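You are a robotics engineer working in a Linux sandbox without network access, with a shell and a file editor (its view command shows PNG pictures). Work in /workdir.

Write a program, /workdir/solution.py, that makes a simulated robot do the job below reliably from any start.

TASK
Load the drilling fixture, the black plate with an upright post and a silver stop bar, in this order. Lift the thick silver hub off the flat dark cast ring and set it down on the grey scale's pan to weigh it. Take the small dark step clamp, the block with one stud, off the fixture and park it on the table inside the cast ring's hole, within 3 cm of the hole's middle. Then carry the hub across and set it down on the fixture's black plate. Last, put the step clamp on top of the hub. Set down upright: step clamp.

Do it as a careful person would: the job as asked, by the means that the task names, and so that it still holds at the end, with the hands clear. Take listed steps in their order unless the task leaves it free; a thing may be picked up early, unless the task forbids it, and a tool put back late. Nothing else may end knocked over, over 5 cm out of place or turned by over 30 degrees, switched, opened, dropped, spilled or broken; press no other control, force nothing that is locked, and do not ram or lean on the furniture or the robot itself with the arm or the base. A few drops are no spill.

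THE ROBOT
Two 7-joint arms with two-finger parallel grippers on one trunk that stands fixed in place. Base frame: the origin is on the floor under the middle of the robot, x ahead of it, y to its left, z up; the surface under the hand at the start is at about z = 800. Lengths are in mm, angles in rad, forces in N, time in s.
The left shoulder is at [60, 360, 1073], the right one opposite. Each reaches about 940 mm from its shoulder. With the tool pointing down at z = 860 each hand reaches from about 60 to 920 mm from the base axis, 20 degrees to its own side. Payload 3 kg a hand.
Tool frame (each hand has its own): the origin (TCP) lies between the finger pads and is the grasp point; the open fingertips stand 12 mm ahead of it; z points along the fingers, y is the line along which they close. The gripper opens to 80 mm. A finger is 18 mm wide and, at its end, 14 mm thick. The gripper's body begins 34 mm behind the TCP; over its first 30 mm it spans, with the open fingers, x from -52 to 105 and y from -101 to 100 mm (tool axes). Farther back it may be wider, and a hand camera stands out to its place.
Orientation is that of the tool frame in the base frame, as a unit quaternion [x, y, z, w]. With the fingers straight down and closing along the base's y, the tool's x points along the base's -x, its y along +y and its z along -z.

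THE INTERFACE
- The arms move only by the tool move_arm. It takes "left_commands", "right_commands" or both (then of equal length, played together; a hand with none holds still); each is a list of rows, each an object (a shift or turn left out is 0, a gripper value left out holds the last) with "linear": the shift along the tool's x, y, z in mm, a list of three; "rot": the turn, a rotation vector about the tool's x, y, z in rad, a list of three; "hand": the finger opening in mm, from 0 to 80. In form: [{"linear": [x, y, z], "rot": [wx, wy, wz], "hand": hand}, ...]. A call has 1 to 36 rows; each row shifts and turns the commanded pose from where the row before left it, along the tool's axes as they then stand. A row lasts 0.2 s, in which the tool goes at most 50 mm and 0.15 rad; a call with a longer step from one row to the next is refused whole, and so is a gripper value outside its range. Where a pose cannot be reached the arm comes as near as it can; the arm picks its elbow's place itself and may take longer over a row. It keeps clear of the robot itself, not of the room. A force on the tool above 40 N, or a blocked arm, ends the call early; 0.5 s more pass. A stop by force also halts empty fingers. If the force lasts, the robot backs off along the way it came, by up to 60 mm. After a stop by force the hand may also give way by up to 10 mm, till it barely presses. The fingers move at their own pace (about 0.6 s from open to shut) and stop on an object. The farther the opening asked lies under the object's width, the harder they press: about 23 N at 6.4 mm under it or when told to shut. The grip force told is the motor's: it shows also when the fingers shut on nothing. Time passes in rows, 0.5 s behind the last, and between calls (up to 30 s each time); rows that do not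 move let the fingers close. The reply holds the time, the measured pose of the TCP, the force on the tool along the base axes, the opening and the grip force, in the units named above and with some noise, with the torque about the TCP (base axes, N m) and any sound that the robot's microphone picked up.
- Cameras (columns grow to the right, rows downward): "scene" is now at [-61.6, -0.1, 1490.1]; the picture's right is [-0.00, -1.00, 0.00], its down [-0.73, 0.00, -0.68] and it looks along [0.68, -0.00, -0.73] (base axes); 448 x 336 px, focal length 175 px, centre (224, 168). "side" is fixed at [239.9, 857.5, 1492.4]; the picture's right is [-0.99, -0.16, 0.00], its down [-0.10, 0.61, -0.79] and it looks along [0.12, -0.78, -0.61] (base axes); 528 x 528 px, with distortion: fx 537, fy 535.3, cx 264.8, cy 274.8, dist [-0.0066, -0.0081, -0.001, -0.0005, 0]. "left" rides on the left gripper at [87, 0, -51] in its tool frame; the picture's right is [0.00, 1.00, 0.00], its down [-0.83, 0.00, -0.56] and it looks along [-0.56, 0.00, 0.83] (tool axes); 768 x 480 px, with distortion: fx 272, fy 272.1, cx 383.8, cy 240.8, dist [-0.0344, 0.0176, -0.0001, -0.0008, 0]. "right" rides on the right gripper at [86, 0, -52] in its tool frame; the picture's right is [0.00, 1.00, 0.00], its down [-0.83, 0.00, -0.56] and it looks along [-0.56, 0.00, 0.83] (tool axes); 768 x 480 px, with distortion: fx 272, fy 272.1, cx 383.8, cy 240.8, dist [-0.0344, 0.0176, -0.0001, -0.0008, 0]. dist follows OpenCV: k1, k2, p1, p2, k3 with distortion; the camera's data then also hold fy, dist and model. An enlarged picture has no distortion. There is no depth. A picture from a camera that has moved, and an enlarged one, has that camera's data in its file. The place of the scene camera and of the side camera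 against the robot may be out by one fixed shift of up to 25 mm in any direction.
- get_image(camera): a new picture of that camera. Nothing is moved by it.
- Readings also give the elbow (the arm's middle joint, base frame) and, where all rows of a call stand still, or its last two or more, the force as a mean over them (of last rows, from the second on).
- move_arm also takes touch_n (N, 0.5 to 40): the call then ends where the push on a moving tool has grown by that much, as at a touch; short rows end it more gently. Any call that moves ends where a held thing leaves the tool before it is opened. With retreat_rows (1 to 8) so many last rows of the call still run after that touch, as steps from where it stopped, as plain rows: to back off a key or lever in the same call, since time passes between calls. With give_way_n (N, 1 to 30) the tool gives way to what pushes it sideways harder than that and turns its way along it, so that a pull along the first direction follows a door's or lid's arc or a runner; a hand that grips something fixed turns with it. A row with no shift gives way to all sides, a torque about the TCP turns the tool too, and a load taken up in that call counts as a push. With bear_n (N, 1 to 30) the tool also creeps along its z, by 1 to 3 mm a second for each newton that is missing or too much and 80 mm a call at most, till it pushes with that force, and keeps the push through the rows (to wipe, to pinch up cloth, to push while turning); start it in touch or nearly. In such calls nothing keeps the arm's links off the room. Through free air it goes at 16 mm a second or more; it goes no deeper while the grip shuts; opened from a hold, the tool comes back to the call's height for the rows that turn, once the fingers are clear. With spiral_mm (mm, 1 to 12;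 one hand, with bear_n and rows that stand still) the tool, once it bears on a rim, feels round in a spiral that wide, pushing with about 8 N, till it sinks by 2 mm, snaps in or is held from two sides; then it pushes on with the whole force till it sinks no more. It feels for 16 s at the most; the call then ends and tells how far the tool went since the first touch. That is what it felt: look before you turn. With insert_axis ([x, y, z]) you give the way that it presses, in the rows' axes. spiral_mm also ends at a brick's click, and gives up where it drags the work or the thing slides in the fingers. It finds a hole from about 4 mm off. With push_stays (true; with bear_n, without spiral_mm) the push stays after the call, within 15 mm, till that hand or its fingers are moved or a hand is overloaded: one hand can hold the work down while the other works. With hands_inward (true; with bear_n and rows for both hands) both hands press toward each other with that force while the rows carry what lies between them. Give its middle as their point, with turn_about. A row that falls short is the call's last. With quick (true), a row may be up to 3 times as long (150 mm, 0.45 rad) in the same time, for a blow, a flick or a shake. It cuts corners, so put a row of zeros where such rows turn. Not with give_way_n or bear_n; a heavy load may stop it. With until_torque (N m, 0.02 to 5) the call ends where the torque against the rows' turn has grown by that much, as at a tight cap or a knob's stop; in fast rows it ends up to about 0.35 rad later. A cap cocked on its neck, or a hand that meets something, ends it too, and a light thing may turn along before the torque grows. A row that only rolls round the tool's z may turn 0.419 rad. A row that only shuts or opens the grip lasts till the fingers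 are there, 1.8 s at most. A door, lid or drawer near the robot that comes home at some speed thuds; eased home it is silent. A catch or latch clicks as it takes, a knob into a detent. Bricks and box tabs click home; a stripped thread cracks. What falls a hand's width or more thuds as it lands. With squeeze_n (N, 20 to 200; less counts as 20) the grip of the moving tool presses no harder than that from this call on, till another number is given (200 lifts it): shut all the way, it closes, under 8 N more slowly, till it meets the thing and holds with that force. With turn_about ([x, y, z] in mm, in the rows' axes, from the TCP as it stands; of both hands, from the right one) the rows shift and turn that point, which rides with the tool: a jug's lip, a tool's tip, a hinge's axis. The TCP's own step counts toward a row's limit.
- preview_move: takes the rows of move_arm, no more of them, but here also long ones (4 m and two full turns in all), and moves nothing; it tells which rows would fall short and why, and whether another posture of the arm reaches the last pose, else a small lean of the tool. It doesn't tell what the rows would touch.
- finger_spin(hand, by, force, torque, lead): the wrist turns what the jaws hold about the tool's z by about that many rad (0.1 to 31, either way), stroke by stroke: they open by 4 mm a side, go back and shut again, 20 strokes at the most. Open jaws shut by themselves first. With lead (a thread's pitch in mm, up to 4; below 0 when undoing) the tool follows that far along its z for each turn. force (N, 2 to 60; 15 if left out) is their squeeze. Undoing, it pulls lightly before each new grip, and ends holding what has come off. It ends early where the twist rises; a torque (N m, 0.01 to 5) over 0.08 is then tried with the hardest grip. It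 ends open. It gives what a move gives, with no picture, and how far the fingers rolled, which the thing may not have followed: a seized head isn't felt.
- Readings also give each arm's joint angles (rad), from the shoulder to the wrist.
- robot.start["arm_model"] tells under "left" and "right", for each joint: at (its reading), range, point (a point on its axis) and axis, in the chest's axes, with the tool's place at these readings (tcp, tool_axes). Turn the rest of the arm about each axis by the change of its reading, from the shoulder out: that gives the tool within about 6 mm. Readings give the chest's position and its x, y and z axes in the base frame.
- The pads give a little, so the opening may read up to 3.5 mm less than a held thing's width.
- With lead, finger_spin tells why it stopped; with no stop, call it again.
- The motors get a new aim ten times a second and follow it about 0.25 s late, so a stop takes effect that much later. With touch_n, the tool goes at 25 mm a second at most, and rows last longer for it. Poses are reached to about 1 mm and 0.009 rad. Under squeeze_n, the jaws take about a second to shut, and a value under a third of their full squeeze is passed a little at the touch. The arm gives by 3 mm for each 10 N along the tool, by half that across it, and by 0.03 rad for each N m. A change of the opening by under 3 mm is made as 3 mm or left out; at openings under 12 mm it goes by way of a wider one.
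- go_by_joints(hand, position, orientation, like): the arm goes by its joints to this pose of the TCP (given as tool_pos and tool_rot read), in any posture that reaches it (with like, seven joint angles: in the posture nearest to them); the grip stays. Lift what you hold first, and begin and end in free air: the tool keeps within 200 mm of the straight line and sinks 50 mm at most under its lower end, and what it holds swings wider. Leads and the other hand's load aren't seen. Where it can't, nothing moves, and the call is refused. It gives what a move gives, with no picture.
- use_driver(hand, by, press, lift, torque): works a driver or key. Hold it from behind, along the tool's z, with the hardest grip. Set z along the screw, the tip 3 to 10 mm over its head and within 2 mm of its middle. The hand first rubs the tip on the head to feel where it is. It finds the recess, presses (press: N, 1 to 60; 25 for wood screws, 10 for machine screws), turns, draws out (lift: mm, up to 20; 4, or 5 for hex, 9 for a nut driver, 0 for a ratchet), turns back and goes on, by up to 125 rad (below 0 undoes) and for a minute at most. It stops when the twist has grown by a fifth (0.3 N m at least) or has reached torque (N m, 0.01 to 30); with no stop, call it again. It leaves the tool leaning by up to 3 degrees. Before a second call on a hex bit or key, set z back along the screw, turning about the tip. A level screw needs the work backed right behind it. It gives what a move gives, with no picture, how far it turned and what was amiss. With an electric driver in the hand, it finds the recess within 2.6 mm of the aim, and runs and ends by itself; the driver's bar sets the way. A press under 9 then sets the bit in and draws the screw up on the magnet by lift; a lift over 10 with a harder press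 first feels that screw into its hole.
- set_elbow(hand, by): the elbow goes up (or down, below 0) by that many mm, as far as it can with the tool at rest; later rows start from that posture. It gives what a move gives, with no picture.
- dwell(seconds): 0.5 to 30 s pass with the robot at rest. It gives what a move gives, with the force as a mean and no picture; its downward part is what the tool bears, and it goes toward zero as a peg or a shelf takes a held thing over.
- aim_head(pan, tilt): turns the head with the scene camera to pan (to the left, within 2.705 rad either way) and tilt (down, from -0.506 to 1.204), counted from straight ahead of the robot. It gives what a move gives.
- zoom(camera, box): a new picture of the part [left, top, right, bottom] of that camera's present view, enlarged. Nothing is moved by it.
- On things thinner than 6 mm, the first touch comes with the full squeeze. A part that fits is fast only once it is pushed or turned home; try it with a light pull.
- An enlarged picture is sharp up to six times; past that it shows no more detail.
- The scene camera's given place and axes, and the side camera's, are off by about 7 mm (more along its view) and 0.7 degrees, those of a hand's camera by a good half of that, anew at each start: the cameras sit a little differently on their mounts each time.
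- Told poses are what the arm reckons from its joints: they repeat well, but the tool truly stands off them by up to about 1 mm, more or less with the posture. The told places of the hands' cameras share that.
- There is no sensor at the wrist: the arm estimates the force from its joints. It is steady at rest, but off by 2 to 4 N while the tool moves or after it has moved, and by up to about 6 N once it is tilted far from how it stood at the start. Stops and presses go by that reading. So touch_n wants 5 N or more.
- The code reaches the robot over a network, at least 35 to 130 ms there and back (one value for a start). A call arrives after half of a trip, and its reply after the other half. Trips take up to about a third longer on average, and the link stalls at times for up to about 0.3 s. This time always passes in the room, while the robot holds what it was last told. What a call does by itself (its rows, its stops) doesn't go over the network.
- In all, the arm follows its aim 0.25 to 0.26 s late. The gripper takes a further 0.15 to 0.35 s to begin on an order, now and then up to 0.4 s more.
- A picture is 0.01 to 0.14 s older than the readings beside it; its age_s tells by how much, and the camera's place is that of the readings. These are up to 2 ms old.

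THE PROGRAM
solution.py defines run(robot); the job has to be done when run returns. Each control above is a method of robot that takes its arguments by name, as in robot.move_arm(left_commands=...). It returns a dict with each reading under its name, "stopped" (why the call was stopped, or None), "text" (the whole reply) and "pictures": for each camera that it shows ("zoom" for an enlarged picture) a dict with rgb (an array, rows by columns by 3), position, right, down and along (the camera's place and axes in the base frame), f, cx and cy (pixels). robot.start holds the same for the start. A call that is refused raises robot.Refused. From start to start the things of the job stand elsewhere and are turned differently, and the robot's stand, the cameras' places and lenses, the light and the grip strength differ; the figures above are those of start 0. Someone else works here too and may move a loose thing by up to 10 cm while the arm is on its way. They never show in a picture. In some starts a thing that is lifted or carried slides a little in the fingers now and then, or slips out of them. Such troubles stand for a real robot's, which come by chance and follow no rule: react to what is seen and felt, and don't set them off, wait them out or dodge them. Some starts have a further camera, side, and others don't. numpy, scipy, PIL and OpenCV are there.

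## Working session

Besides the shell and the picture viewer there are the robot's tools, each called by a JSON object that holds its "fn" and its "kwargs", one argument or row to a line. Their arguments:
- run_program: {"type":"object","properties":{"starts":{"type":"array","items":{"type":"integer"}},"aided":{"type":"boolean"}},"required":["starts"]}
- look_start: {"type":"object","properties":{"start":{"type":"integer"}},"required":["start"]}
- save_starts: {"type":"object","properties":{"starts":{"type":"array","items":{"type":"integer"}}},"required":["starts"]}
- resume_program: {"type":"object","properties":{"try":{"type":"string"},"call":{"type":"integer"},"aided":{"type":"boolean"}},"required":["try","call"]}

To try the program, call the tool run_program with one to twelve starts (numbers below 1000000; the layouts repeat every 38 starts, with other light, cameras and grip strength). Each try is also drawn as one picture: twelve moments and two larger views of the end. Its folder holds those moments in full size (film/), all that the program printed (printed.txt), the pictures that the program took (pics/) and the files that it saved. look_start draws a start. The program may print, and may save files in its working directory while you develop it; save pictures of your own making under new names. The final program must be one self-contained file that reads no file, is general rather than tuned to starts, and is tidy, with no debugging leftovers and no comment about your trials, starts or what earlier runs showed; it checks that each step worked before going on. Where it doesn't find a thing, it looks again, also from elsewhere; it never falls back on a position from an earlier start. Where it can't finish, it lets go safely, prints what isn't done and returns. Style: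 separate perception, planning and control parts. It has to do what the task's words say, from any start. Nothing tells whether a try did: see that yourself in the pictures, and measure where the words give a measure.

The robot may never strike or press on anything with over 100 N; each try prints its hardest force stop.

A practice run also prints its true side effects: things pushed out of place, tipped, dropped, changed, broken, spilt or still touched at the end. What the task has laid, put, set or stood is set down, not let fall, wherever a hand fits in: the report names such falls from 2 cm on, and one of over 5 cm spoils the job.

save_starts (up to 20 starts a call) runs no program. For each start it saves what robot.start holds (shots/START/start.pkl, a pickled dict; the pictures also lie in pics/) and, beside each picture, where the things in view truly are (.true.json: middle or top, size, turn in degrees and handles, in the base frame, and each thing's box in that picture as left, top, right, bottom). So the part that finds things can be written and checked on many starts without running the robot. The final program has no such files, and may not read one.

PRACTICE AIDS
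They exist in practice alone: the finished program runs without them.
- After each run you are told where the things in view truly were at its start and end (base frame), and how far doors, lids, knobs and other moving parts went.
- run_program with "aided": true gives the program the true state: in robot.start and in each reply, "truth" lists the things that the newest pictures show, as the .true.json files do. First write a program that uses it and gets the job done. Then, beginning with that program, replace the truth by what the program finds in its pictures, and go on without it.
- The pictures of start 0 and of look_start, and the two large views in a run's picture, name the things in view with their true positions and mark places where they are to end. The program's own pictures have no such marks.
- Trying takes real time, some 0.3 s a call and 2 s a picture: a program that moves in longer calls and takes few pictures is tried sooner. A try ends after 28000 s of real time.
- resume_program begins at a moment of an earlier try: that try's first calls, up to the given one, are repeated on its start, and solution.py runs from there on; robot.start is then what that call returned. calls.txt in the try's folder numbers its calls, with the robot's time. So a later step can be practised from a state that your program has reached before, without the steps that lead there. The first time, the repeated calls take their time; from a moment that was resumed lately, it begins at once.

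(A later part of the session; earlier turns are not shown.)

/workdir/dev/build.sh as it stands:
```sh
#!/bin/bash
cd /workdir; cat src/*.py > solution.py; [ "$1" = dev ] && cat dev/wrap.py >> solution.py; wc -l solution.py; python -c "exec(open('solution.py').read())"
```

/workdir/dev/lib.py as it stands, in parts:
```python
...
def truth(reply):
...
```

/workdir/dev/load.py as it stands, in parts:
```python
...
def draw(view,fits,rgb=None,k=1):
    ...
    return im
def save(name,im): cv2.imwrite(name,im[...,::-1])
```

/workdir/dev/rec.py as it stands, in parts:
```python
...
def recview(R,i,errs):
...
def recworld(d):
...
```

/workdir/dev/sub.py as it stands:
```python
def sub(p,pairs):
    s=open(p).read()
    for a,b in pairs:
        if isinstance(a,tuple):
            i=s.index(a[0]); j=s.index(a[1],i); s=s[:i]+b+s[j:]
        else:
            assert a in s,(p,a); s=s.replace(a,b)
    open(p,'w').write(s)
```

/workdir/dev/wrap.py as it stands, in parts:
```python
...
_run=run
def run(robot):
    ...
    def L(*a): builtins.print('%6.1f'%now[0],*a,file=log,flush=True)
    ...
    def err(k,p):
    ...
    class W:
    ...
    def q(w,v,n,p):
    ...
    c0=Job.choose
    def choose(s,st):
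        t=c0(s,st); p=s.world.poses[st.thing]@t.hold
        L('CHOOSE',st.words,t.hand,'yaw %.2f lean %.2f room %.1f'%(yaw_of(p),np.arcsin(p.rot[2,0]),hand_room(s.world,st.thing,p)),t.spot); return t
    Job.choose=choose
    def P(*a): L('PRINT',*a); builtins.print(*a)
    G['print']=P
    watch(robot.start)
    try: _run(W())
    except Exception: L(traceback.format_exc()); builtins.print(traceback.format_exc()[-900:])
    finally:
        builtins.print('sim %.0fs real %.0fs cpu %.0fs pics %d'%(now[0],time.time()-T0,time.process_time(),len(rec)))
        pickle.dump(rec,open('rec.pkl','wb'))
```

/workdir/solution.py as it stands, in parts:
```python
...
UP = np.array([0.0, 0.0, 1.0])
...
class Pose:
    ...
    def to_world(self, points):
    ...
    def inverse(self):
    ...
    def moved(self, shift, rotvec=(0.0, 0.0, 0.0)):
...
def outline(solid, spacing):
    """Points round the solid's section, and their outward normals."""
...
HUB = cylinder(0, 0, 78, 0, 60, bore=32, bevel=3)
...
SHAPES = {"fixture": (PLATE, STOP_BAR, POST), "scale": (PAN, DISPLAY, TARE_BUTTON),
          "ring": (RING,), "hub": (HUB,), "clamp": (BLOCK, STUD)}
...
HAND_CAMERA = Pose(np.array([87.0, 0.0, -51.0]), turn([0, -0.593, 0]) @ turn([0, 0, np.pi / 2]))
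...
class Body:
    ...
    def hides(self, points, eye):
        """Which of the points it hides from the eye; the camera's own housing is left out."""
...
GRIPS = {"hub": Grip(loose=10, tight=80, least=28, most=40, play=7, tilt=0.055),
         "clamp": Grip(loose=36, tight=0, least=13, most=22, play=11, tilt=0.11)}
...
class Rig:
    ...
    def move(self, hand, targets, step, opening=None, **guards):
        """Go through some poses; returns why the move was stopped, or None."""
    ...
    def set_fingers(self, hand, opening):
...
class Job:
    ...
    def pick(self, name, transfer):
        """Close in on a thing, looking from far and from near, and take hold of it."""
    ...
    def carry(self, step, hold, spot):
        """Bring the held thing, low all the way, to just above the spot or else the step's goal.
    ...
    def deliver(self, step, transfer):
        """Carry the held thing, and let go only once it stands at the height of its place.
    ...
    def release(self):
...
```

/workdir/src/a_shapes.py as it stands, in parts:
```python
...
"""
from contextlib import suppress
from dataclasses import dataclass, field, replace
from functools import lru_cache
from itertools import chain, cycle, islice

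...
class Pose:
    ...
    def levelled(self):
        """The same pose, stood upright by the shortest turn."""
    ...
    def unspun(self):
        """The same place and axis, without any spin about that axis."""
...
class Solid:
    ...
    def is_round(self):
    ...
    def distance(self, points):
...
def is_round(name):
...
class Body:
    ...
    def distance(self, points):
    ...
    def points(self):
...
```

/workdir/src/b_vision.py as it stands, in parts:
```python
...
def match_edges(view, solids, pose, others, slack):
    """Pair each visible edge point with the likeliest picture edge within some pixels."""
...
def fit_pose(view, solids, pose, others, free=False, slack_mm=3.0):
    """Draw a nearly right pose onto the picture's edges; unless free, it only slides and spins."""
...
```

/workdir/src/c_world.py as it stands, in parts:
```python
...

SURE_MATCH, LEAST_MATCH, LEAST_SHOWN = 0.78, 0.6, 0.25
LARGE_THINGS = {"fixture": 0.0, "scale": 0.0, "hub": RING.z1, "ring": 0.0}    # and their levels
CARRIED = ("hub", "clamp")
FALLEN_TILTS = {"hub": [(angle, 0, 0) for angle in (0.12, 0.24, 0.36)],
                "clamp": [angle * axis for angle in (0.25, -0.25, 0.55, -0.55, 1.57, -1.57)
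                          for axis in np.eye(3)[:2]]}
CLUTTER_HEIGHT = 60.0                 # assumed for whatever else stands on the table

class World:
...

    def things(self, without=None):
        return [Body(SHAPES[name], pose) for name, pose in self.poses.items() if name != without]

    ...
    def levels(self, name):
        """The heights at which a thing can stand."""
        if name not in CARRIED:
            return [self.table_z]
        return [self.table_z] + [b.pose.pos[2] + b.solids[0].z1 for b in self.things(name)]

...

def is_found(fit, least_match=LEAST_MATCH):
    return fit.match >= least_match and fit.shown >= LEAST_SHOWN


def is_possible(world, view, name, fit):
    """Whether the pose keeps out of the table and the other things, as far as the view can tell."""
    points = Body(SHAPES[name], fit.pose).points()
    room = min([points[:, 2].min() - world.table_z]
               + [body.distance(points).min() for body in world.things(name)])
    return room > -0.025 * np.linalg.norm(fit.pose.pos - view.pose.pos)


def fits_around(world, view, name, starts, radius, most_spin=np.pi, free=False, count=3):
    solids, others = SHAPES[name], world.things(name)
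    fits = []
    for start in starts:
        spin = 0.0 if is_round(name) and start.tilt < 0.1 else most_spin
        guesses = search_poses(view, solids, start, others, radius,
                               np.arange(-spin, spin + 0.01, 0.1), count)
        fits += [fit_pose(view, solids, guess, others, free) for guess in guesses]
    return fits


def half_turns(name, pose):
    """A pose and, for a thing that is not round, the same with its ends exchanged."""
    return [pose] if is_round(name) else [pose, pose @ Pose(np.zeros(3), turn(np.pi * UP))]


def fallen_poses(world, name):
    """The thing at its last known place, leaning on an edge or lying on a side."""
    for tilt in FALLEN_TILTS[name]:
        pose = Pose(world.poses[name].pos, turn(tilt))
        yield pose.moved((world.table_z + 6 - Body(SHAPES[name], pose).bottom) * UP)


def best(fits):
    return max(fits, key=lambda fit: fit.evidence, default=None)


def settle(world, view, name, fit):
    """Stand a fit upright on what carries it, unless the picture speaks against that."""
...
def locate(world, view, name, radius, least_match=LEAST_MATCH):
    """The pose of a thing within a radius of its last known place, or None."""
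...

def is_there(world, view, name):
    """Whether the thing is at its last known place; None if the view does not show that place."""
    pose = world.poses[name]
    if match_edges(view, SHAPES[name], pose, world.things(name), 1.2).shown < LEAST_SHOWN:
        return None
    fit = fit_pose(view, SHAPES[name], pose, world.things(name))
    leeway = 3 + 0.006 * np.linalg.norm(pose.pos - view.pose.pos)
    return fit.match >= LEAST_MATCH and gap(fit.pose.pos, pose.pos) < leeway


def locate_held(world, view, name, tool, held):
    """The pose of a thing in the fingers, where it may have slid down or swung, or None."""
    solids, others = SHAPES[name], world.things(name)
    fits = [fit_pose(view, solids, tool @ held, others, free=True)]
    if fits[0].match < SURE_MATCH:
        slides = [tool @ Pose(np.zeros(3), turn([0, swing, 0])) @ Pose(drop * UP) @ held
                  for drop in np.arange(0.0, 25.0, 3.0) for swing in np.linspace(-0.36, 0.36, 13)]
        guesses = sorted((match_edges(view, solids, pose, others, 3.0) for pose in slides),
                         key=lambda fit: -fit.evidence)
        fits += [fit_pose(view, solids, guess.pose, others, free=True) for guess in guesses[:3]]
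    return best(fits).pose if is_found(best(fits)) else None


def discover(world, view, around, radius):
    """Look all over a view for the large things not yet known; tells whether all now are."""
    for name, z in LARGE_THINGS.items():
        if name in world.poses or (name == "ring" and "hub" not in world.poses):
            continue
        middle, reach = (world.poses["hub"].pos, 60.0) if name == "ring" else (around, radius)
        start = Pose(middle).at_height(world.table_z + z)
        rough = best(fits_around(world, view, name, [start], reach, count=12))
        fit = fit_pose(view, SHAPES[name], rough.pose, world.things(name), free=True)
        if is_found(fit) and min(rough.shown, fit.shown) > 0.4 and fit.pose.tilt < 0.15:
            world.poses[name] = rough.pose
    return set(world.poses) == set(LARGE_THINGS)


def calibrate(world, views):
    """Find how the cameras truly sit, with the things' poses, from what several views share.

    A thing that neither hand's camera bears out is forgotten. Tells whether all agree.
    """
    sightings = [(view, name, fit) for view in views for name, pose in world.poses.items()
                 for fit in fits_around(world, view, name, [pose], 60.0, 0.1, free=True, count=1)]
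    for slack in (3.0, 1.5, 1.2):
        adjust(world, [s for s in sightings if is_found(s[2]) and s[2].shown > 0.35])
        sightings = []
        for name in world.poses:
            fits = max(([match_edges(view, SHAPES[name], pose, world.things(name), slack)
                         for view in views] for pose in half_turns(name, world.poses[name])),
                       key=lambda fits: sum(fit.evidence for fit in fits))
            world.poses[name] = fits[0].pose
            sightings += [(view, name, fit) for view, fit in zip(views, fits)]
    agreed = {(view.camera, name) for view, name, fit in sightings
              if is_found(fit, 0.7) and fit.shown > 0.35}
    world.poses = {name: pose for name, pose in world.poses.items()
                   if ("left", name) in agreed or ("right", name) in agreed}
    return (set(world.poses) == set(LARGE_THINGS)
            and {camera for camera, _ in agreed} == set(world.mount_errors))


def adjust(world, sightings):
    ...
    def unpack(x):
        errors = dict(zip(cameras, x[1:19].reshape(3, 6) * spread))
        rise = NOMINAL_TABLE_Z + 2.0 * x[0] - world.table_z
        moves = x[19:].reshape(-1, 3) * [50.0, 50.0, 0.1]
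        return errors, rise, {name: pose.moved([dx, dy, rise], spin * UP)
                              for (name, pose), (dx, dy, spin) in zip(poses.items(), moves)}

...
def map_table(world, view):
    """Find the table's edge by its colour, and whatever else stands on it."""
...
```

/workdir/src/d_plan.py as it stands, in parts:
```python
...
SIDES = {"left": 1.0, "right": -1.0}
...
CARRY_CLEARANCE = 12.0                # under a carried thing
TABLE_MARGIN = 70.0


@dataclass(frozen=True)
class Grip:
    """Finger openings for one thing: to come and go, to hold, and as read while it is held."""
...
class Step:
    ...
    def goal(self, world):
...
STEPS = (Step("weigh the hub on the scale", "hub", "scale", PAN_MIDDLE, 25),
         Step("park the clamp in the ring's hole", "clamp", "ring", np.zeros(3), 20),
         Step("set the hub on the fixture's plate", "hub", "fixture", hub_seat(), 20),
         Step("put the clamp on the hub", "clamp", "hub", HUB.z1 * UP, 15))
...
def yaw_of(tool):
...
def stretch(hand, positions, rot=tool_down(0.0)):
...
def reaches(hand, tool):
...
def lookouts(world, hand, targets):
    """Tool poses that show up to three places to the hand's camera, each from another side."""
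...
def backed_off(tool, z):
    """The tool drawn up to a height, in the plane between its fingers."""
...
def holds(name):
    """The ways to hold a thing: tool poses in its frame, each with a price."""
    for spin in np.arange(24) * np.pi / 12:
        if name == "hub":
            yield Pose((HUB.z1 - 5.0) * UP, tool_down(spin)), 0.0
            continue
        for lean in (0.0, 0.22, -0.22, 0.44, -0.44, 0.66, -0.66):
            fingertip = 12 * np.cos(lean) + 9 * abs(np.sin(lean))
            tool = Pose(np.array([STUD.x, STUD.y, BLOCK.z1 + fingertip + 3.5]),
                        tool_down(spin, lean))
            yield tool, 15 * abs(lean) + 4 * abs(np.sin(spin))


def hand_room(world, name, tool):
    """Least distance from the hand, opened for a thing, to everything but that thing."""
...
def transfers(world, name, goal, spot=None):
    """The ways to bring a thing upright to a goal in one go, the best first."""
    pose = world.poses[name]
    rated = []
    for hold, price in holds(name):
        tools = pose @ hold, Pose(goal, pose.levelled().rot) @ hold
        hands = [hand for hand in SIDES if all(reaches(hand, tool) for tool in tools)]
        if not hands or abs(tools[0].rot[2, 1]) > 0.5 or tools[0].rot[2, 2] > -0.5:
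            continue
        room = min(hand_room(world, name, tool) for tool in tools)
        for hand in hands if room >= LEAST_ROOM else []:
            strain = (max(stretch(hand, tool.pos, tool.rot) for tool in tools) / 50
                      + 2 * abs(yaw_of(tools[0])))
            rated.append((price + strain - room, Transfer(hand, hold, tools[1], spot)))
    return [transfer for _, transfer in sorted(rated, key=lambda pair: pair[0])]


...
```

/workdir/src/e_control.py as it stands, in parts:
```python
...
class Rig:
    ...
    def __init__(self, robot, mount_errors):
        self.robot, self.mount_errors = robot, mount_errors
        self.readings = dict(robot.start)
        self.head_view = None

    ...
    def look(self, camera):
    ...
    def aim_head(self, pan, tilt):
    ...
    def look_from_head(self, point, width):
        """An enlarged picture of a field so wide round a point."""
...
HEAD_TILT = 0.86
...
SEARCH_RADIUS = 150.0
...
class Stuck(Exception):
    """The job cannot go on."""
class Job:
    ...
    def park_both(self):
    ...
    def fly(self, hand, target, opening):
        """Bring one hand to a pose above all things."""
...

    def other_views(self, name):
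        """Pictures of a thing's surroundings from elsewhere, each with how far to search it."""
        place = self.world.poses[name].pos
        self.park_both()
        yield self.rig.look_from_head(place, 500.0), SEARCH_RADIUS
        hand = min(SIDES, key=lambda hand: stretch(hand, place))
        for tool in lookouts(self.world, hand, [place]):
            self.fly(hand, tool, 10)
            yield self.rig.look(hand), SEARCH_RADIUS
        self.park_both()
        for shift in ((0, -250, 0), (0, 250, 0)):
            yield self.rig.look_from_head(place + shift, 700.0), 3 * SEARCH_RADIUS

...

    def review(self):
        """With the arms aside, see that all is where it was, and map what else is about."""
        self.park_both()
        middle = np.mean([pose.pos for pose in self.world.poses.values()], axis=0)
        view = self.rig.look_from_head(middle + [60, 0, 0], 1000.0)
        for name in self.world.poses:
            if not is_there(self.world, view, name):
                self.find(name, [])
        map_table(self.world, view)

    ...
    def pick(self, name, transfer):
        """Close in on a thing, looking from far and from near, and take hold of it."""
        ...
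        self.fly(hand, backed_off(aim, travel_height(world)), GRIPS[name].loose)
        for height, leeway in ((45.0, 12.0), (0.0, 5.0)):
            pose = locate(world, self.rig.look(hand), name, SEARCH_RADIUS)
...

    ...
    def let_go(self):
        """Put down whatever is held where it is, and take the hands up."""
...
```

View /workdir/m1.png

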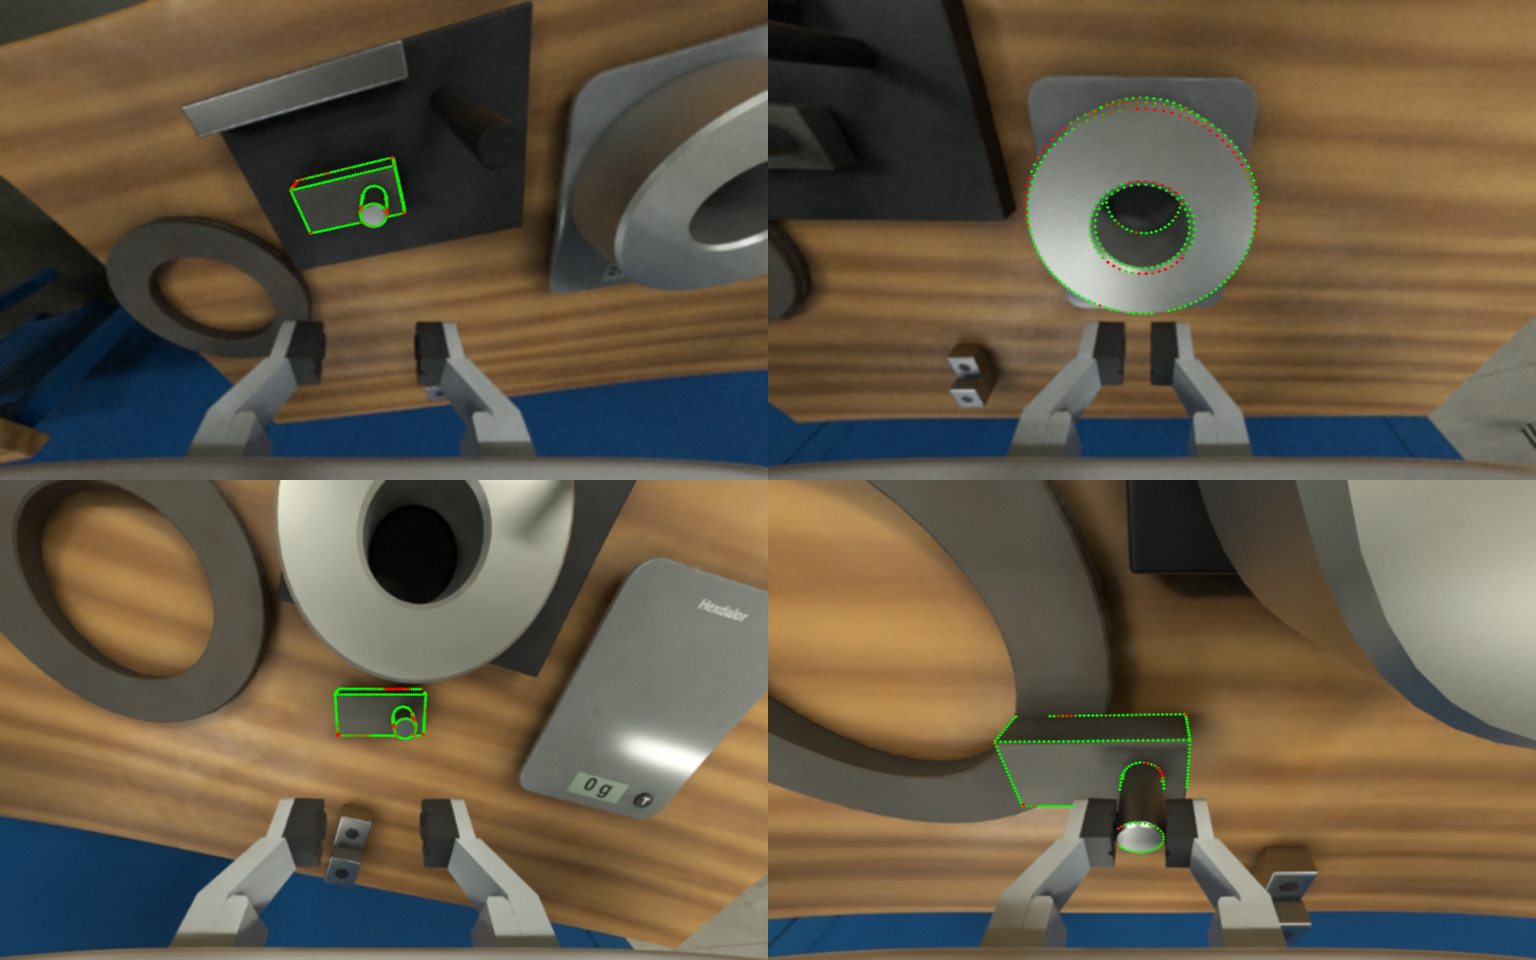

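```bash
cd /workdir; python - <<'E'
exec(open('dev/sub.py').read())
sub('src/c_world.py',[
('SURE_MATCH, LEAST_MATCH, LEAST_SHOWN = 0.78, 0.6, 0.25','SURE_MATCH, LEAST_MATCH = 0.72, 0.6   # share of an outline that lies on edges\nWELL_SHOWN, PART_SHOWN = 0.5, 0.25    # share of it that is in view'),
(('def is_found','def is_possible'),'''def is_found(fit, least_match=LEAST_MATCH, least_shown=WELL_SHOWN):
    return fit.match >= least_match and fit.shown >= least_shown


'''),
('.shown < LEAST_SHOWN','.shown < PART_SHOWN'),
('if is_found(fit) and min(rough.shown, fit.shown) > 0.4 and fit.pose.tilt < 0.15:','if is_found(fit, least_shown=0.4) and rough.shown >= 0.4 and fit.pose.tilt < 0.15:'),
('if is_found(s[2]) and s[2].shown > 0.35]','if is_found(s[2], least_shown=0.35)]'),
('''    agreed = {(view.camera, name) for view, name, fit in sightings
              if is_found(fit, 0.7) and fit.shown > 0.35}''','''    agreed = {(view.camera, name) for view, name, fit in sightings if is_found(fit, 0.65, 0.35)}'''),
('NOMINAL_TABLE_Z + 2.0 * x[0]','NOMINAL_TABLE_Z + x[0]'),
('    if fits[0].match < SURE_MATCH:\n        slides','    if fits[0].match < SURE_MATCH + 0.05:\n        slides'),
])
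sub('src/d_plan.py',[
('Pose((HUB.z1 - 5.0) * UP','Pose((HUB.z1 - 4.0) * UP'),
('for lean in (0.0, 0.22, -0.22, 0.44, -0.44, 0.66, -0.66):','for lean in np.linspace(-1.0, 1.0, 11):'),
('''@dataclass(frozen=True)
class Transfer:''','''def hidden_share(world, name, tool):
    """How much of a thing's rim the others hide from the hand's camera at its near look."""
    solid = SHAPES[name][0]
    rim = world.poses[name].to_world(outline(solid, 10.0)[0] + solid.z1 * UP)
    eye = backed_off(tool, tool.pos[2] + NEAR_LOOK).to_world(HAND_CAMERA.pos)
    return np.any([body.hides(rim, eye) for body in world.things(name)], axis=0).mean()


@dataclass(frozen=True)
class Transfer:'''),
('''            rated.append((price + strain - room, Transfer(hand, hold, tools[1], spot)))''','''            rating = price + strain - room + 40 * hidden_share(world, name, tools[0])
            rated.append((rating, Transfer(hand, hold, tools[1], spot)))'''),
('TABLE_MARGIN = 70.0\n','TABLE_MARGIN = 70.0\nNEAR_LOOK = 45.0                      # above the grip, where a thing is last looked at\n'),
])
sub('src/e_control.py',[
('((45.0, 12.0), (0.0, 5.0))','((NEAR_LOOK, 12.0), (0.0, 5.0))'),
(('    def other_views','    def review'),'''    def views_of(self, place):
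        """Pictures of a place from several sides, by the nearer hand."""
        hand = min(SIDES, key=lambda hand: stretch(hand, place))
        for tool in lookouts(self.world, hand, [place]):
            self.fly(hand, tool, 10)
            yield self.rig.look(hand)

    def guesses(self, name):
        """Where to look for a thing: where it was last, then wherever the head sees its like."""
        last = self.world.poses[name]
        yield last
        for side in (0, -250, 250):
            self.park_both()
            self.world.poses[name] = last.moved([0, side, 0])
            view = self.rig.look_from_head(self.world.poses[name].pos, 700.0)
            pose = locate(self.world, view, name, 2 * SEARCH_RADIUS)
            if pose is not None:
                yield pose

    def find(self, name, views=()):
        """Bring a thing's pose up to date from these views, or failing them from elsewhere."""
        views = iter(views)
        for guess in self.guesses(name):
            self.world.poses[name] = guess
            for view in chain(views, self.views_of(guess.pos)):
                pose = locate(self.world, view, name, SEARCH_RADIUS)
                if pose is not None:
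                    self.world.poses[name] = pose
                    return
        raise Stuck(f"could not find the {name}")

'''),
('            if not is_there(self.world, view, name):\n                self.find(name, [])','            if is_there(self.world, view, name) is False:\n                self.find(name)'),
])
# resume mode for the dev wrapper
sub('dev/wrap.py',[('''    try: _run(W())
''','''    def resumed(run,pic,first,thing,hand):
        d=pickle.load(open('/workdir/runs/%s/rec.pkl'%run,'rb'))[pic]
        def survey(s):
            w=s.world; w.mount_errors.update(d['errs']); w.table_z=d['table_z']; w.poses.update({k:Pose(*p) for k,p in d['poses'].items()})
            s.rig.aim_head(0.0,HEAD_TILT)
            w.poses[thing]=s.rig.tool(hand)@(FakeTool(d,hand).inverse()@w.poses[thing])
            s.grasped=hand,thing; s.let_go(); s.find(thing,[s.rig.look(hand)]); s.review()
        def FakeTool(d,h): return Pose(np.array(d['readings'][h+'_tool_pos']),Rotation.from_quat(d['readings'][h+'_tool_rot']).as_matrix())
        Job.survey=survey; G['STEPS']=STEPS[first:]
    #HOOK
    try: _run(W())
''')])
E
dev/build.sh dev; python - <<'E'
import pickle,numpy as np
d=pickle.load(open('/workdir/runs/013_start30/rec.pkl','rb'))[48]
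print(d['poses']['clamp'][0],d['readings']['right_tool_pos'])
s=open('/workdir/solution.py').read().replace('#HOOK',"resumed('013_start30',48,3,'clamp','right')")
open('/workdir/solution.py','w').write(s)
E
```

```text
1484 solution.py
[721.55261622 -52.17673986 812.42758229] [721.5, -32.1, 849.5]
```

{"fn": "resume_program", "kwargs": {
  "try": "013_start30",
  "call": 132,
  "aided": true
}}

```text
start 30: the program ran to its end; ended at 380 s after 26 calls; force stops 0; side effects: none; picture: runs/014_start30/film.png
truly, at the start (base frame, mm): aluminium hub middle [663.0, -205.0, 846.0], turned 90.0 degrees; parts scale pan top [615.0, 255.0, 818.0], turned 90.0 degrees; step clamp middle [563.0, -5.0, 850.0], turned 90.0 degrees; long wooden table top [650.0, 25.0, 800.0], turned 90.0 degrees; drilling fixture middle [553.0, 25.0, 870.0], turned 90.0 degrees; parts scale middle [633.0, 255.0, 809.0], turned 90.0 degrees; parts scale tare button middle [719.0, 310.0, 819.0], slid to -0.0 (shut 0.0, open 2.0); cast ring blank middle [663.0, -205.0, 808.0], turned 90.0 degrees; spare chuck jaw middle [863.0, 25.0, 820.0], turned 90.0 degrees
truly, at the end (base frame, mm): aluminium hub middle [580.0, 6.0, 855.0], turned 90.0 degrees; parts scale pan top [615.0, 255.0, 818.0], turned 90.0 degrees; step clamp middle [579.0, 6.0, 910.0], turned 106.0 degrees; long wooden table top [650.0, 25.0, 800.0], turned 90.0 degrees; drilling fixture middle [553.0, 25.0, 870.0], turned 90.0 degrees
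truly, parts that move: parts scale tare button slides from 0 (shut) to 2 (open) mm: -0 at the start, -0 to -0 on the way, -0 at the end
done: put the clamp on the hub
sim 380s real 99s cpu 37s pics 10
```

```bash
cd /workdir; python - <<'E'
exec(open('dev/sub.py').read())
sub('dev/wrap.py',[('''    #HOOK
''','''    def drops(plan):
        rng=np.random.default_rng(int(abs(robot.start['left_tool_pos'][1])*10+time.time())%100000)
        w0=Job.work
        def drop(s,st,place):
            fake=replace(st,place=place)
            L('DROP',st.words,place)
            for _ in range(3):
                t=s.choose(fake); s.pick(st.thing,t)
                if t.spot is None: break
                s.deliver(fake,t); s.find(st.thing,[s.rig.look(t.hand)]); s.review()
            s.carry(fake,t.hold,None)
            s.rig.move(t.hand,[s.rig.tool(t.hand).moved(rng.uniform(0,8)*UP)],10,GRIPS[st.thing].loose if st.thing=='hub' else 60)
            s.rig.set_fingers(t.hand,10 if st.thing=='hub' else 60); s.release(); s.find(st.thing,[s.rig.look(t.hand)]); s.review()
            P('dropped',st.thing,truth.get(st.thing),'->',err(st.thing,s.world.poses[st.thing]))
        def work(s,st):
            k=[q.words for q in STEPS].index(st.words)
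            for _ in range(plan[k]):
                a=rng.uniform(-1.9,0.6)
                place=[np.array([rng.uniform(20,60),-rng.uniform(80,115),18]),np.array([0,0,16])+rng.uniform(95,135)*np.array([np.cos(a+1.6),np.sin(a+1.6),0]),
                       np.array([rng.uniform(80,110),rng.uniform(-30,40),25]),np.array([0,0,60])+rng.uniform(76,100)*np.array([np.cos(a),np.sin(a),0])][k]
                try: drop(s,st,place)
                except Mishap as m: P('drop mishap',m); s.let_go(); s.find(st.thing); s.review()
                if k==3: w0(s,st); P('recovered')
            if k<3 or not plan[k]: w0(s,st)
        Job.work=work
    #HOOK
''')])
E
dev/build.sh dev; sed -i 's/    #HOOK/    drops([1,1,1,3])/' solution.py
```

```text
1509 solution.py
```

{"fn": "run_program", "kwargs": {
  "starts": [40,41,42,43],
  "aided": true
}}

```text
start 40: the program ran to its end; ended at 386 s after 162 calls; force stops 0; side effects: table clamp tipped; table clamp was dropped, not set down; step clamp was let fall 9 cm into its place; picture: runs/015_start40/film.png
truly, at the start (base frame, mm): aluminium hub middle [600.0, -367.0, 846.0], turned 90.0 degrees; parts scale pan top [552.0, 93.0, 818.0], turned 90.0 degrees; step clamp middle [500.0, -167.0, 850.0], turned 90.0 degrees; long wooden table top [650.0, -25.0, 800.0], turned 90.0 degrees; drilling fixture middle [490.0, -137.0, 870.0], turned 90.0 degrees; parts scale middle [570.0, 93.0, 809.0], turned 90.0 degrees; parts scale tare button middle [656.0, 148.0, 819.0], slid to -0.0 (shut 0.0, open 2.0); cast ring blank middle [600.0, -367.0, 808.0], turned 90.0 degrees
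truly, at the end (base frame, mm): aluminium hub middle [515.0, -156.0, 855.0], turned 89.0 degrees; parts scale pan top [553.0, 96.0, 818.0], turned 89.0 degrees; step clamp middle [646.0, -123.0, 820.0], turned 125.0 degrees; long wooden table top [650.0, -25.0, 800.0], turned 90.0 degrees; drilling fixture middle [490.0, -137.0, 870.0], turned 90.0 degrees
truly, parts that move: parts scale tare button slides from 0 (shut) to 2 (open) mm: -0 at the start, -0 to -0 on the way, -0 at the end
dropped hub (array([629.,  13., 821.]), 89.0, 4) -> err[-0.6 -0.8 -2.6] yaw0.0 tilt4.1/4
done: weigh the hub on the scale
dropped clamp (array([ 558., -258.,  823.]), 89.0, 11) -> err[ 2.   3.8 -3.1] yaw-0.5 tilt10.8/11
done: park the clamp in the ring's hole
dropped hub (array([ 606., -144.,  817.]), 89.0, 13) -> err[-5.1 -0.4 -1.1] yaw0.0 tilt13.5/13
done: set the hub on the fixture's plate
dropped clamp (array([ 646., -123.,  795.]), 125.0, 90) -> err[-1.1 -3.3 21.6] yaw38.6 tilt89.8/90
giving up: found no way to take hold of the clamp and bring it there
not done: put the clamp on the hub
sim 386s real 552s cpu 124s pics 60

start 41: the program ran to its end; ended at 541 s after 211 calls; force stops 0; side effects: table clamp tipped; table clamp was dropped, not set down; step clamp was let fall 9 cm into its place; picture: runs/015_start41/film.png
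truly, at the start (base frame, mm): aluminium hub middle [600.0, -153.0, 846.0], turned 90.0 degrees; parts scale pan top [552.0, 307.0, 818.0], turned 90.0 degrees; step clamp middle [500.0, 47.0, 850.0], turned 90.0 degrees; long wooden table top [650.0, 25.0, 800.0], turned 90.0 degrees; drilling fixture middle [490.0, 77.0, 870.0], turned 90.0 degrees; cast ring blank middle [600.0, -153.0, 808.0], turned 90.0 degrees; parts scale tare button middle [656.0, 362.0, 819.0], slid to -0.0 (shut 0.0, open 2.0); parts scale middle [570.0, 307.0, 809.0], turned 90.0 degrees
truly, at the end (base frame, mm): aluminium hub middle [515.0, 58.0, 855.0], turned 90.0 degrees; parts scale pan top [552.0, 307.0, 818.0], turned 90.0 degrees; step clamp middle [510.0, -98.0, 825.0], turned -67.0 degrees; long wooden table top [650.0, 25.0, 800.0], turned 90.0 degrees; drilling fixture middle [490.0, 77.0, 870.0], turned 90.0 degrees
truly, parts that move: parts scale tare button slides from 0 (shut) to 2 (open) mm: -0 at the start, -0 to -0 on the way, -0 at the end
dropped hub (array([611., 212., 822.]), 90.0, 3) -> err[-3.  -0.8 -0. ] yaw0.0 tilt3.5/3
done: weigh the hub on the scale
dropped clamp (array([721., -80., 800.]), 99.0, 0) -> err[-1.   0.6 -0.5] yaw0.0 tilt0.0/0
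done: park the clamp in the ring's hole
dropped hub (array([600., 117., 818.]), 91.0, 14) -> err[-9.   0.7  0.9] yaw0.0 tilt14.6/14
done: set the hub on the fixture's plate
dropped clamp (array([510., -98., 800.]), -67.0, 134) -> err[-225.6  387.    88.3] yaw-139.9 tilt89.9/134
giving up: found no way to take hold of the clamp and bring it there
not done: put the clamp on the hub
sim 537s real 880s cpu 312s pics 64

start 42: the program ran to its end; ended at 484 s after 240 calls; force stops 0; side effects: table clamp tipped; table clamp was dropped, not set down; step clamp was let fall 9 cm into its place; picture: runs/015_start42/film.png
truly, at the start (base frame, mm): aluminium hub middle [550.0, -409.0, 846.0], turned 90.0 degrees; parts scale pan top [502.0, 51.0, 818.0], turned 90.0 degrees; step clamp middle [450.0, -209.0, 850.0], turned 90.0 degrees; long wooden table top [600.0, -25.0, 800.0], turned 90.0 degrees; drilling fixture middle [440.0, -179.0, 870.0], turned 90.0 degrees; cast ring blank middle [550.0, -409.0, 808.0], turned 90.0 degrees; parts scale middle [520.0, 51.0, 809.0], turned 90.0 degrees
truly, at the end (base frame, mm): aluminium hub middle [465.0, -198.0, 855.0], turned 90.0 degrees; parts scale pan top [502.0, 52.0, 818.0], turned 90.0 degrees; step clamp middle [590.0, -242.0, 820.0], turned 63.0 degrees; long wooden table top [600.0, -25.0, 800.0], turned 90.0 degrees; drilling fixture middle [440.0, -179.0, 870.0], turned 90.0 degrees; cast ring blank middle [550.0, -409.0, 808.0], turned 90.0 degrees
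truly, parts that move: parts scale tare button slides from 0 (shut) to 2 (open) mm: -0 at the start, -0 to -0 on the way, -0 at the end
dropped hub (array([572., -55., 822.]), 89.0, 4) -> err[-1.1 -0.5 -0.5] yaw0.0 tilt3.8/4
done: weigh the hub on the scale
drop mishap the clamp is not where it was
done: park the clamp in the ring's hole
dropped hub (array([ 540., -140.,  820.]), 90.0, 16) -> err[-7.3  0.2  1.5] yaw0.0 tilt16.2/16
done: set the hub on the fixture's plate
dropped clamp (array([ 549., -408.,  800.]), 87.0, 0) -> err[ 0.2 -0.7 -0.7] yaw0.8 tilt0.0/0
recovered
dropped clamp (array([ 457., -276.,  885.]), 87.0, 0) -> err[ 1.4 -0.6 -0.7] yaw0.4 tilt0.0/0
recovered
dropped clamp (array([ 590., -242.,  795.]), 63.0, 90) -> err[-21.2  11.1  23.9] yaw-17.8 tilt89.5/90
giving up: found no way to take hold of the clamp and bring it there
not done: put the clamp on the hub
sim 484s real 707s cpu 156s pics 87

start 43: the program ran to its end; ended at 349 s after 162 calls; force stops 0; side effects: table clamp tipped; table clamp was dropped, not set down; step clamp was let fall 8 cm into its place; picture: runs/015_start43/film.png
truly, at the start (base frame, mm): aluminium hub middle [650.0, -237.0, 846.0], turned 90.0 degrees; parts scale pan top [602.0, 223.0, 818.0], turned 90.0 degrees; step clamp middle [550.0, -37.0, 850.0], turned 90.0 degrees; long wooden table top [700.0, 75.0, 800.0], turned 90.0 degrees; drilling fixture middle [540.0, -7.0, 870.0], turned 90.0 degrees; cast ring blank middle [650.0, -237.0, 808.0], turned 90.0 degrees; parts scale middle [620.0, 223.0, 809.0], turned 90.0 degrees; parts scale tare button middle [706.0, 278.0, 819.0], slid to -0.0 (shut 0.0, open 2.0)
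truly, at the end (base frame, mm): aluminium hub middle [565.0, -25.0, 855.0], turned 90.0 degrees; parts scale pan top [602.0, 223.0, 818.0], turned 90.0 degrees; step clamp middle [520.0, -149.0, 820.0], turned 174.0 degrees; long wooden table top [700.0, 75.0, 800.0], turned 90.0 degrees; drilling fixture middle [540.0, -7.0, 870.0], turned 90.0 degrees
truly, parts that move: parts scale tare button slides from 0 (shut) to 2 (open) mm: -0 at the start, -0 to -0 on the way, -0 at the end
dropped hub (array([653., 126., 823.]), 90.0, 3) -> err[-0.7 -2.  -0.6] yaw0.0 tilt3.4/3
done: weigh the hub on the scale
dropped clamp (array([ 636., -141.,  820.]), 78.0, 15) -> err[-6.3 -0.2  0.5] yaw0.4 tilt14.3/15
done: park the clamp in the ring's hole
dropped hub (array([641.,  13., 820.]), 91.0, 16) -> err[-8.5 -0.5  1.7] yaw0.0 tilt16.2/16
done: set the hub on the fixture's plate
dropped clamp (array([ 520., -149.,  795.]), 174.0, 90) -> err[ 3.  23.8 24.3] yaw146.6 tilt90.5/90
giving up: found no way to take hold of the clamp and bring it there
not done: put the clamp on the hub
sim 349s real 504s cpu 110s pics 60
```

```bash
cd /workdir; cat > dev/t8.py <<'E'
exec(open('/workdir/dev/rec.py').read())
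ims=[]
for run in (40,41,42,43):
    R=pickle.load(open('runs/015_start%d/rec.pkl'%run,'rb'))
    i=[k for k,d in enumerate(R) if d['call']=='get_image' and abs(d['truth']['clamp'][2])>60][0]
    print(run,i,len(R)); w=recworld(R[-1]); v=recview(R,i,w.mount_errors)
    f=match_edges(v,SHAPES['clamp'],w.poses['clamp'],w.things('clamp'),1.2); print(f.match,f.shown)
    ims.append(cv2.resize(draw(v,[f] if f.shown else []),(768,480)))
save('m1.png',np.vstack([np.hstack(ims[:2]),np.hstack(ims[2:])]))
E
python dev/t8.py; awk '$1>345' runs/015_start41/log.txt | grep -E "locate|DROP|>> clamp" | cut -c1-160
```

```text
40 58 60
0.7833772179684382 0.8168498168498168
41 56 64
0.0 0.0
42 85 87
0.8681715127926198 0.9893048128342246
43 58 60
0.8159446028942733 1.0
 363.5     locate right clamp None  26.5s
 393.1     locate right clamp None  24.2s
 421.8     locate right clamp None  27.1s
 451.9     locate scene clamp err[-133.1  154.5   79.1] yaw156.9 tilt37.1/134 m0.68 s1.00 78.8s
 485.2     locate left clamp err[-280.6  284.3   20. ] yaw-5.0 tilt60.6/134 m0.69 s0.94 22.0s
 513.5     locate left clamp err[-225.6  387.    88.3] yaw-139.9 tilt89.9/134 m0.65 s1.00 20.6s
```

View /workdir/m1.png

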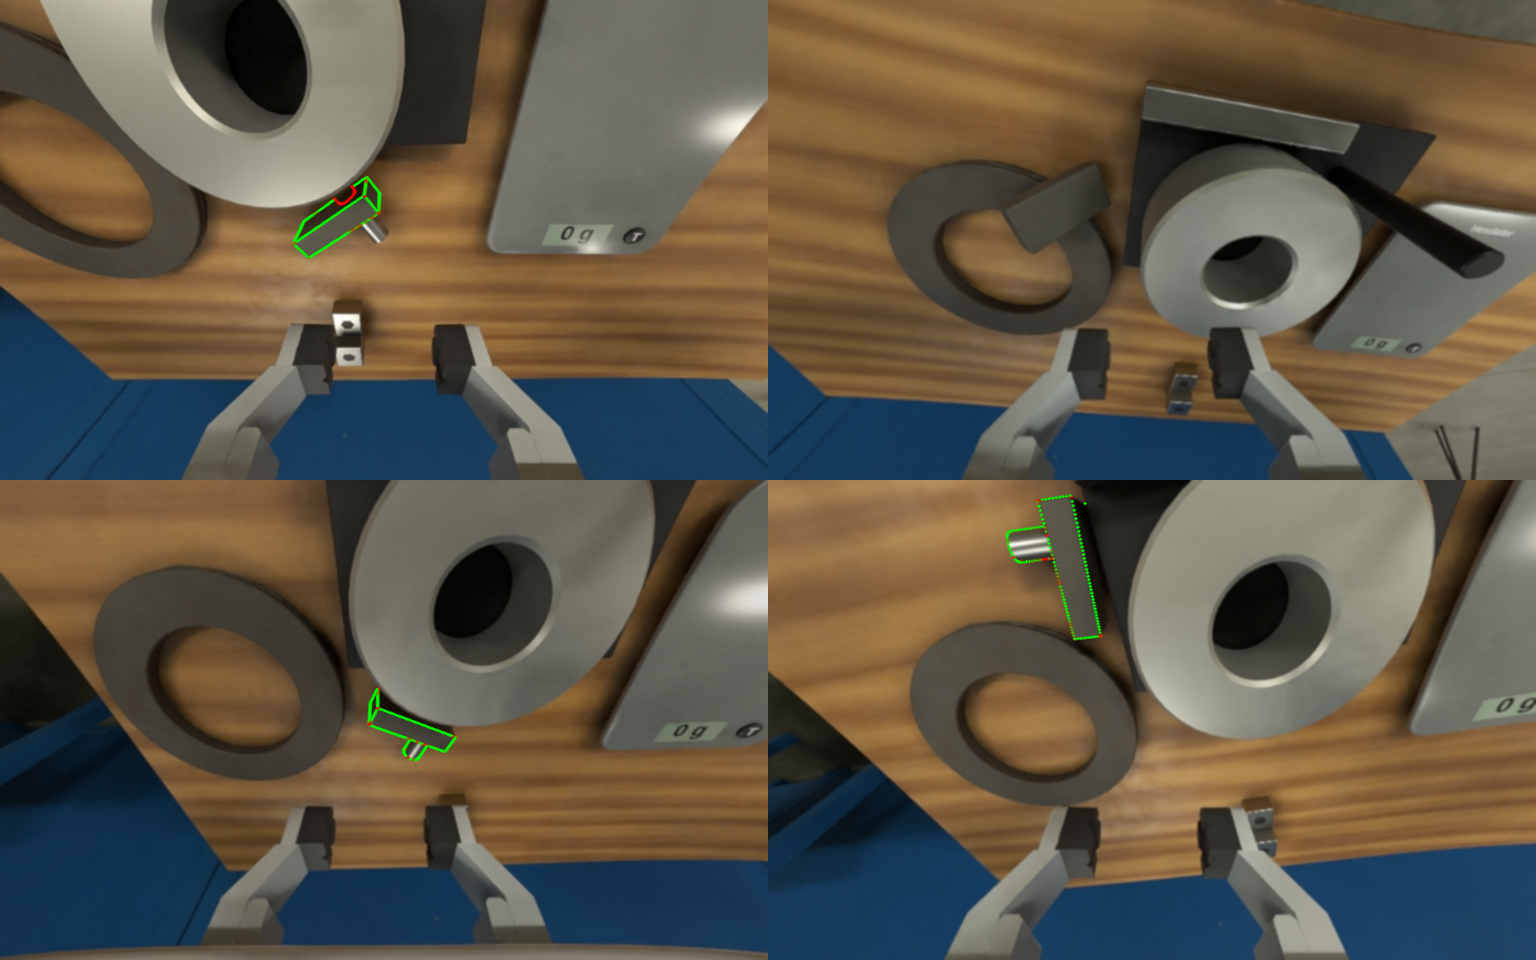

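```bash
cd /workdir; grep -h "preview" runs/015_start4[23]/log.txt | cut -c1-330 | head -5; cat > dev/t8.py <<'E'
exec(open('/workdir/dev/rec.py').read())
for run in (42,43):
    R=pickle.load(open('runs/015_start%d/rec.pkl'%run,'rb')); w=recworld(R[-1])
    map_table(w,recview(R,len(R)-1,w.mount_errors))
    pose=w.poses['clamp']; goal=STEPS[3].goal(w); print(run,pose.pos,pose.rot[:,2].round(2).tolist(),len(transfers(w,'clamp',goal)))
    for hold,price in holds('clamp'):
        tools=pose@hold,Pose(goal,pose.levelled().rot)@hold
        if abs(tools[0].rot[2,1])>0.2 or tools[0].rot[2,2]>-0.5: continue
        print('  yaw %.2f lean %.2f'%(yaw_of(tools[0]),np.arcsin(tools[0].rot[2,0])),[[ (int(stretch(h,t.pos,t.rot)),bool(reaches(h,t))) for t in tools] for h in SIDES],[round(hand_room(w,'clamp',t),1) for t in tools])
E
python dev/t8.py
```

```text
42 [ 568.8 -230.9  818.9] [0.9, -0.44, 0.01] 0
  yaw -0.46 lean 0.56 [[(914, False), (531, True)], [(660, True), (366, True)]] [np.float64(-0.2), np.float64(-7.8)]
  yaw -0.46 lean 0.76 [[(948, False), (551, True)], [(691, True), (373, True)]] [np.float64(-10.9), np.float64(-6.2)]
  yaw -0.46 lean 0.96 [[(978, False), (578, True)], [(719, True), (387, True)]] [np.float64(-19.6), np.float64(-7.6)]
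  yaw 2.68 lean -0.96 [[(978, False), (578, False)], [(719, True), (387, True)]] [np.float64(-43.7), np.float64(6.2)]
  yaw 2.68 lean -0.76 [[(948, False), (551, False)], [(691, True), (373, True)]] [np.float64(-22.0), np.float64(-3.7)]
  yaw 2.68 lean -0.56 [[(914, False), (531, False)], [(660, True), (366, True)]] [np.float64(-0.2), np.float64(-6.4)]
43 [ 523.  -125.2  819.3] [-0.09, -1.0, -0.01] 0
  yaw 1.48 lean -0.98 [[(823, False), (563, False)], [(446, True), (670, True)]] [np.float64(-46.0), np.float64(14.4)]
  yaw 1.48 lean -0.78 [[(797, False), (551, False)], [(441, True), (694, True)]] [np.float64(-24.4), np.float64(3.8)]
  yaw 1.48 lean -0.58 [[(769, False), (544, False)], [(444, True), (714, True)]] [np.float64(-1.2), np.float64(-2.6)]
  yaw -1.66 lean 0.58 [[(769, True), (544, True)], [(444, False), (714, False)]] [np.float64(3.8), np.float64(-2.6)]
  yaw -1.66 lean 0.78 [[(797, False), (551, True)], [(441, False), (694, False)]] [np.float64(3.8), np.float64(3.8)]
  yaw -1.66 lean 0.98 [[(823, False), (563, True)], [(446, False), (670, False)]] [np.float64(-0.0), np.float64(14.4)]
```

```bash
cd /workdir; cp -r src dev/src_v2; python - <<'E'
exec(open('dev/sub.py').read())
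sub('src/a_shapes.py',[('from itertools import chain, cycle, islice','from itertools import chain, cycle, islice, product')])
sub('src/c_world.py',[
(('FALLEN_TILTS = ','CLUTTER_HEIGHT'),'''FALLEN_TILTS = {"hub": [(angle, 0, 0) for angle in (0.12, 0.24, 0.36)],
                "clamp": [angle * axis for angle in (0.3, 0.6, 0.9, 1.57) for axis in np.eye(3)[:2]]}
'''),
('''    def things(self, without=None):''','''    def supposing(self, name, pose):
        other = copy(self)
        other.poses = {**self.poses, name: pose}
        return other

    def things(self, without=None):'''),
(('def is_possible','def fits_around'),'''def is_possible(world, view, name, fit):
    """Whether the pose rests on something without sinking in, as far as the view can tell."""
    body = Body(SHAPES[name], fit.pose)
    room = min([body.bottom - world.table_z]
               + [other.distance(body.points()).min() for other in world.things(name)])
    if name not in CARRIED:
        room = min(room, 0.0)
    return -0.025 < room / np.linalg.norm(fit.pose.pos - view.pose.pos) < 0.04


'''),
(('def half_turns','def fallen_poses'),'''def look_alikes(name, pose):
    """The other poses in which the thing's main part would look the same."""
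    middle = Pose(SHAPES[name][0].z1 / 2 * UP)
    axes = [] if is_round(name) else np.eye(3) if name in CARRIED else [UP]
    return [pose @ middle.moved(0.0, np.pi * axis) @ middle.inverse() for axis in axes]


'''),
(('    fits = []\n    for starts, reach','def is_there'),'''    found = []
    for starts, reach, most_spin in searches:
        fits = ranked(fits_around(world, view, name, starts, reach, most_spin, free))
        fits += [fit_pose(view, SHAPES[name], pose, world.things(name), free)
                 for fit in fits[:3] for pose in look_alikes(name, fit.pose)]
        found += [fit for fit in fits
                  if is_found(fit, least_match if fit.pose.tilt < 0.15 else SURE_MATCH)
                  and is_possible(world, view, name, fit)]
        if found and best(found).match >= SURE_MATCH:
            break
    if not found:
        return None
    pose = (settle(world, view, name, best(found)) if free else best(found)).pose
    return pose.unspun() if is_round(name) else pose


'''),
('''def best(fits):
    return max(fits, key=lambda fit: fit.evidence, default=None)
''','''def ranked(fits):
    return sorted(fits, key=lambda fit: -fit.evidence)


def best(fits):
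    return ranked(fits)[0]
'''),
('''        guesses = sorted((match_edges(view, solids, pose, others, 3.0) for pose in slides),
                         key=lambda fit: -fit.evidence)
''','''        guesses = ranked(match_edges(view, solids, pose, others, 3.0) for pose in slides)
'''),
('''        for name in world.poses:
            fits = max(([match_edges(view, SHAPES[name], pose, world.things(name), slack)
                         for view in views] for pose in half_turns(name, world.poses[name])),
''','''        for name, fitted in world.poses.items():
            fits = max(([match_edges(view, SHAPES[name], pose, world.things(name), slack)
                         for view in views] for pose in [fitted] + look_alikes(name, fitted)),
'''),
])
sub('src/a_shapes.py',[('from contextlib import suppress\n','from contextlib import suppress\nfrom copy import copy\n')])
sub('src/c_world.py',[('''    if name not in CARRIED:
        room = min(room, 0.0)
''','')])
sub('src/c_world.py',[('''    return -0.025 < room / np.linalg.norm(fit.pose.pos - view.pose.pos) < 0.04''','''    room = min(room, 0.0) if name not in CARRIED else room
    return -0.025 < room / np.linalg.norm(fit.pose.pos - view.pose.pos) < 0.04''')])
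E
cat > dev/t10.py <<'E'
exec(open('/workdir/dev/rec.py').read())
ims=[]
for run in sys.argv[1:]:
    R=pickle.load(open('runs/%s/rec.pkl'%run,'rb'))
    for i in [k for k,d in enumerate(R) if d['call']=='get_image' and abs(d['truth']['clamp'][2])>60][:4]:
        w=recworld(R[i]); v=recview(R,i,w.mount_errors); t=time.time()
        p=locate(w,v,'clamp',150); c=R[i]['truth']['clamp']
        f=p and match_edges(v,SHAPES['clamp'],p,w.things('clamp'),1.2)
        print(run,i,p and (p.to_world(25*UP)-c[0]-25*UP,round(np.degrees(p.tilt)),c[2],round(f.match,2),round(f.shown,2)),'%.0fs'%(time.time()-t),flush=True)
        ims.append(cv2.resize(draw(v,[f] if f else []),(768,480)))
ims+=[ims[0]*0]*(len(ims)%2)
save('m_%s.png'%sys.argv[1],np.vstack([np.hstack(ims[k:k+2]) for k in range(0,len(ims),2)]))
E
python dev/t10.py 015_start41 > /tmp/a.txt 2>&1 & python dev/t10.py 015_start4{0,2,3} >/tmp/b.txt 2>&1; wait; cat /tmp/a.txt /tmp/b.txt
```

```text
015_start41 56 None 23s
015_start41 57 None 19s
015_start41 58 None 21s
015_start41 59 None 23s
015_start40 58 (array([-21.6, -17.6,  -3.3]), 90, 90, 0.78, 0.82) 23s
015_start42 85 (array([ 1.2,  0. , -0.9]), 89, 90, 0.87, 0.99) 20s
015_start43 58 (array([ 0.7, -1.1, -0.9]), 91, 90, 0.82, 1.0) 20s
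```

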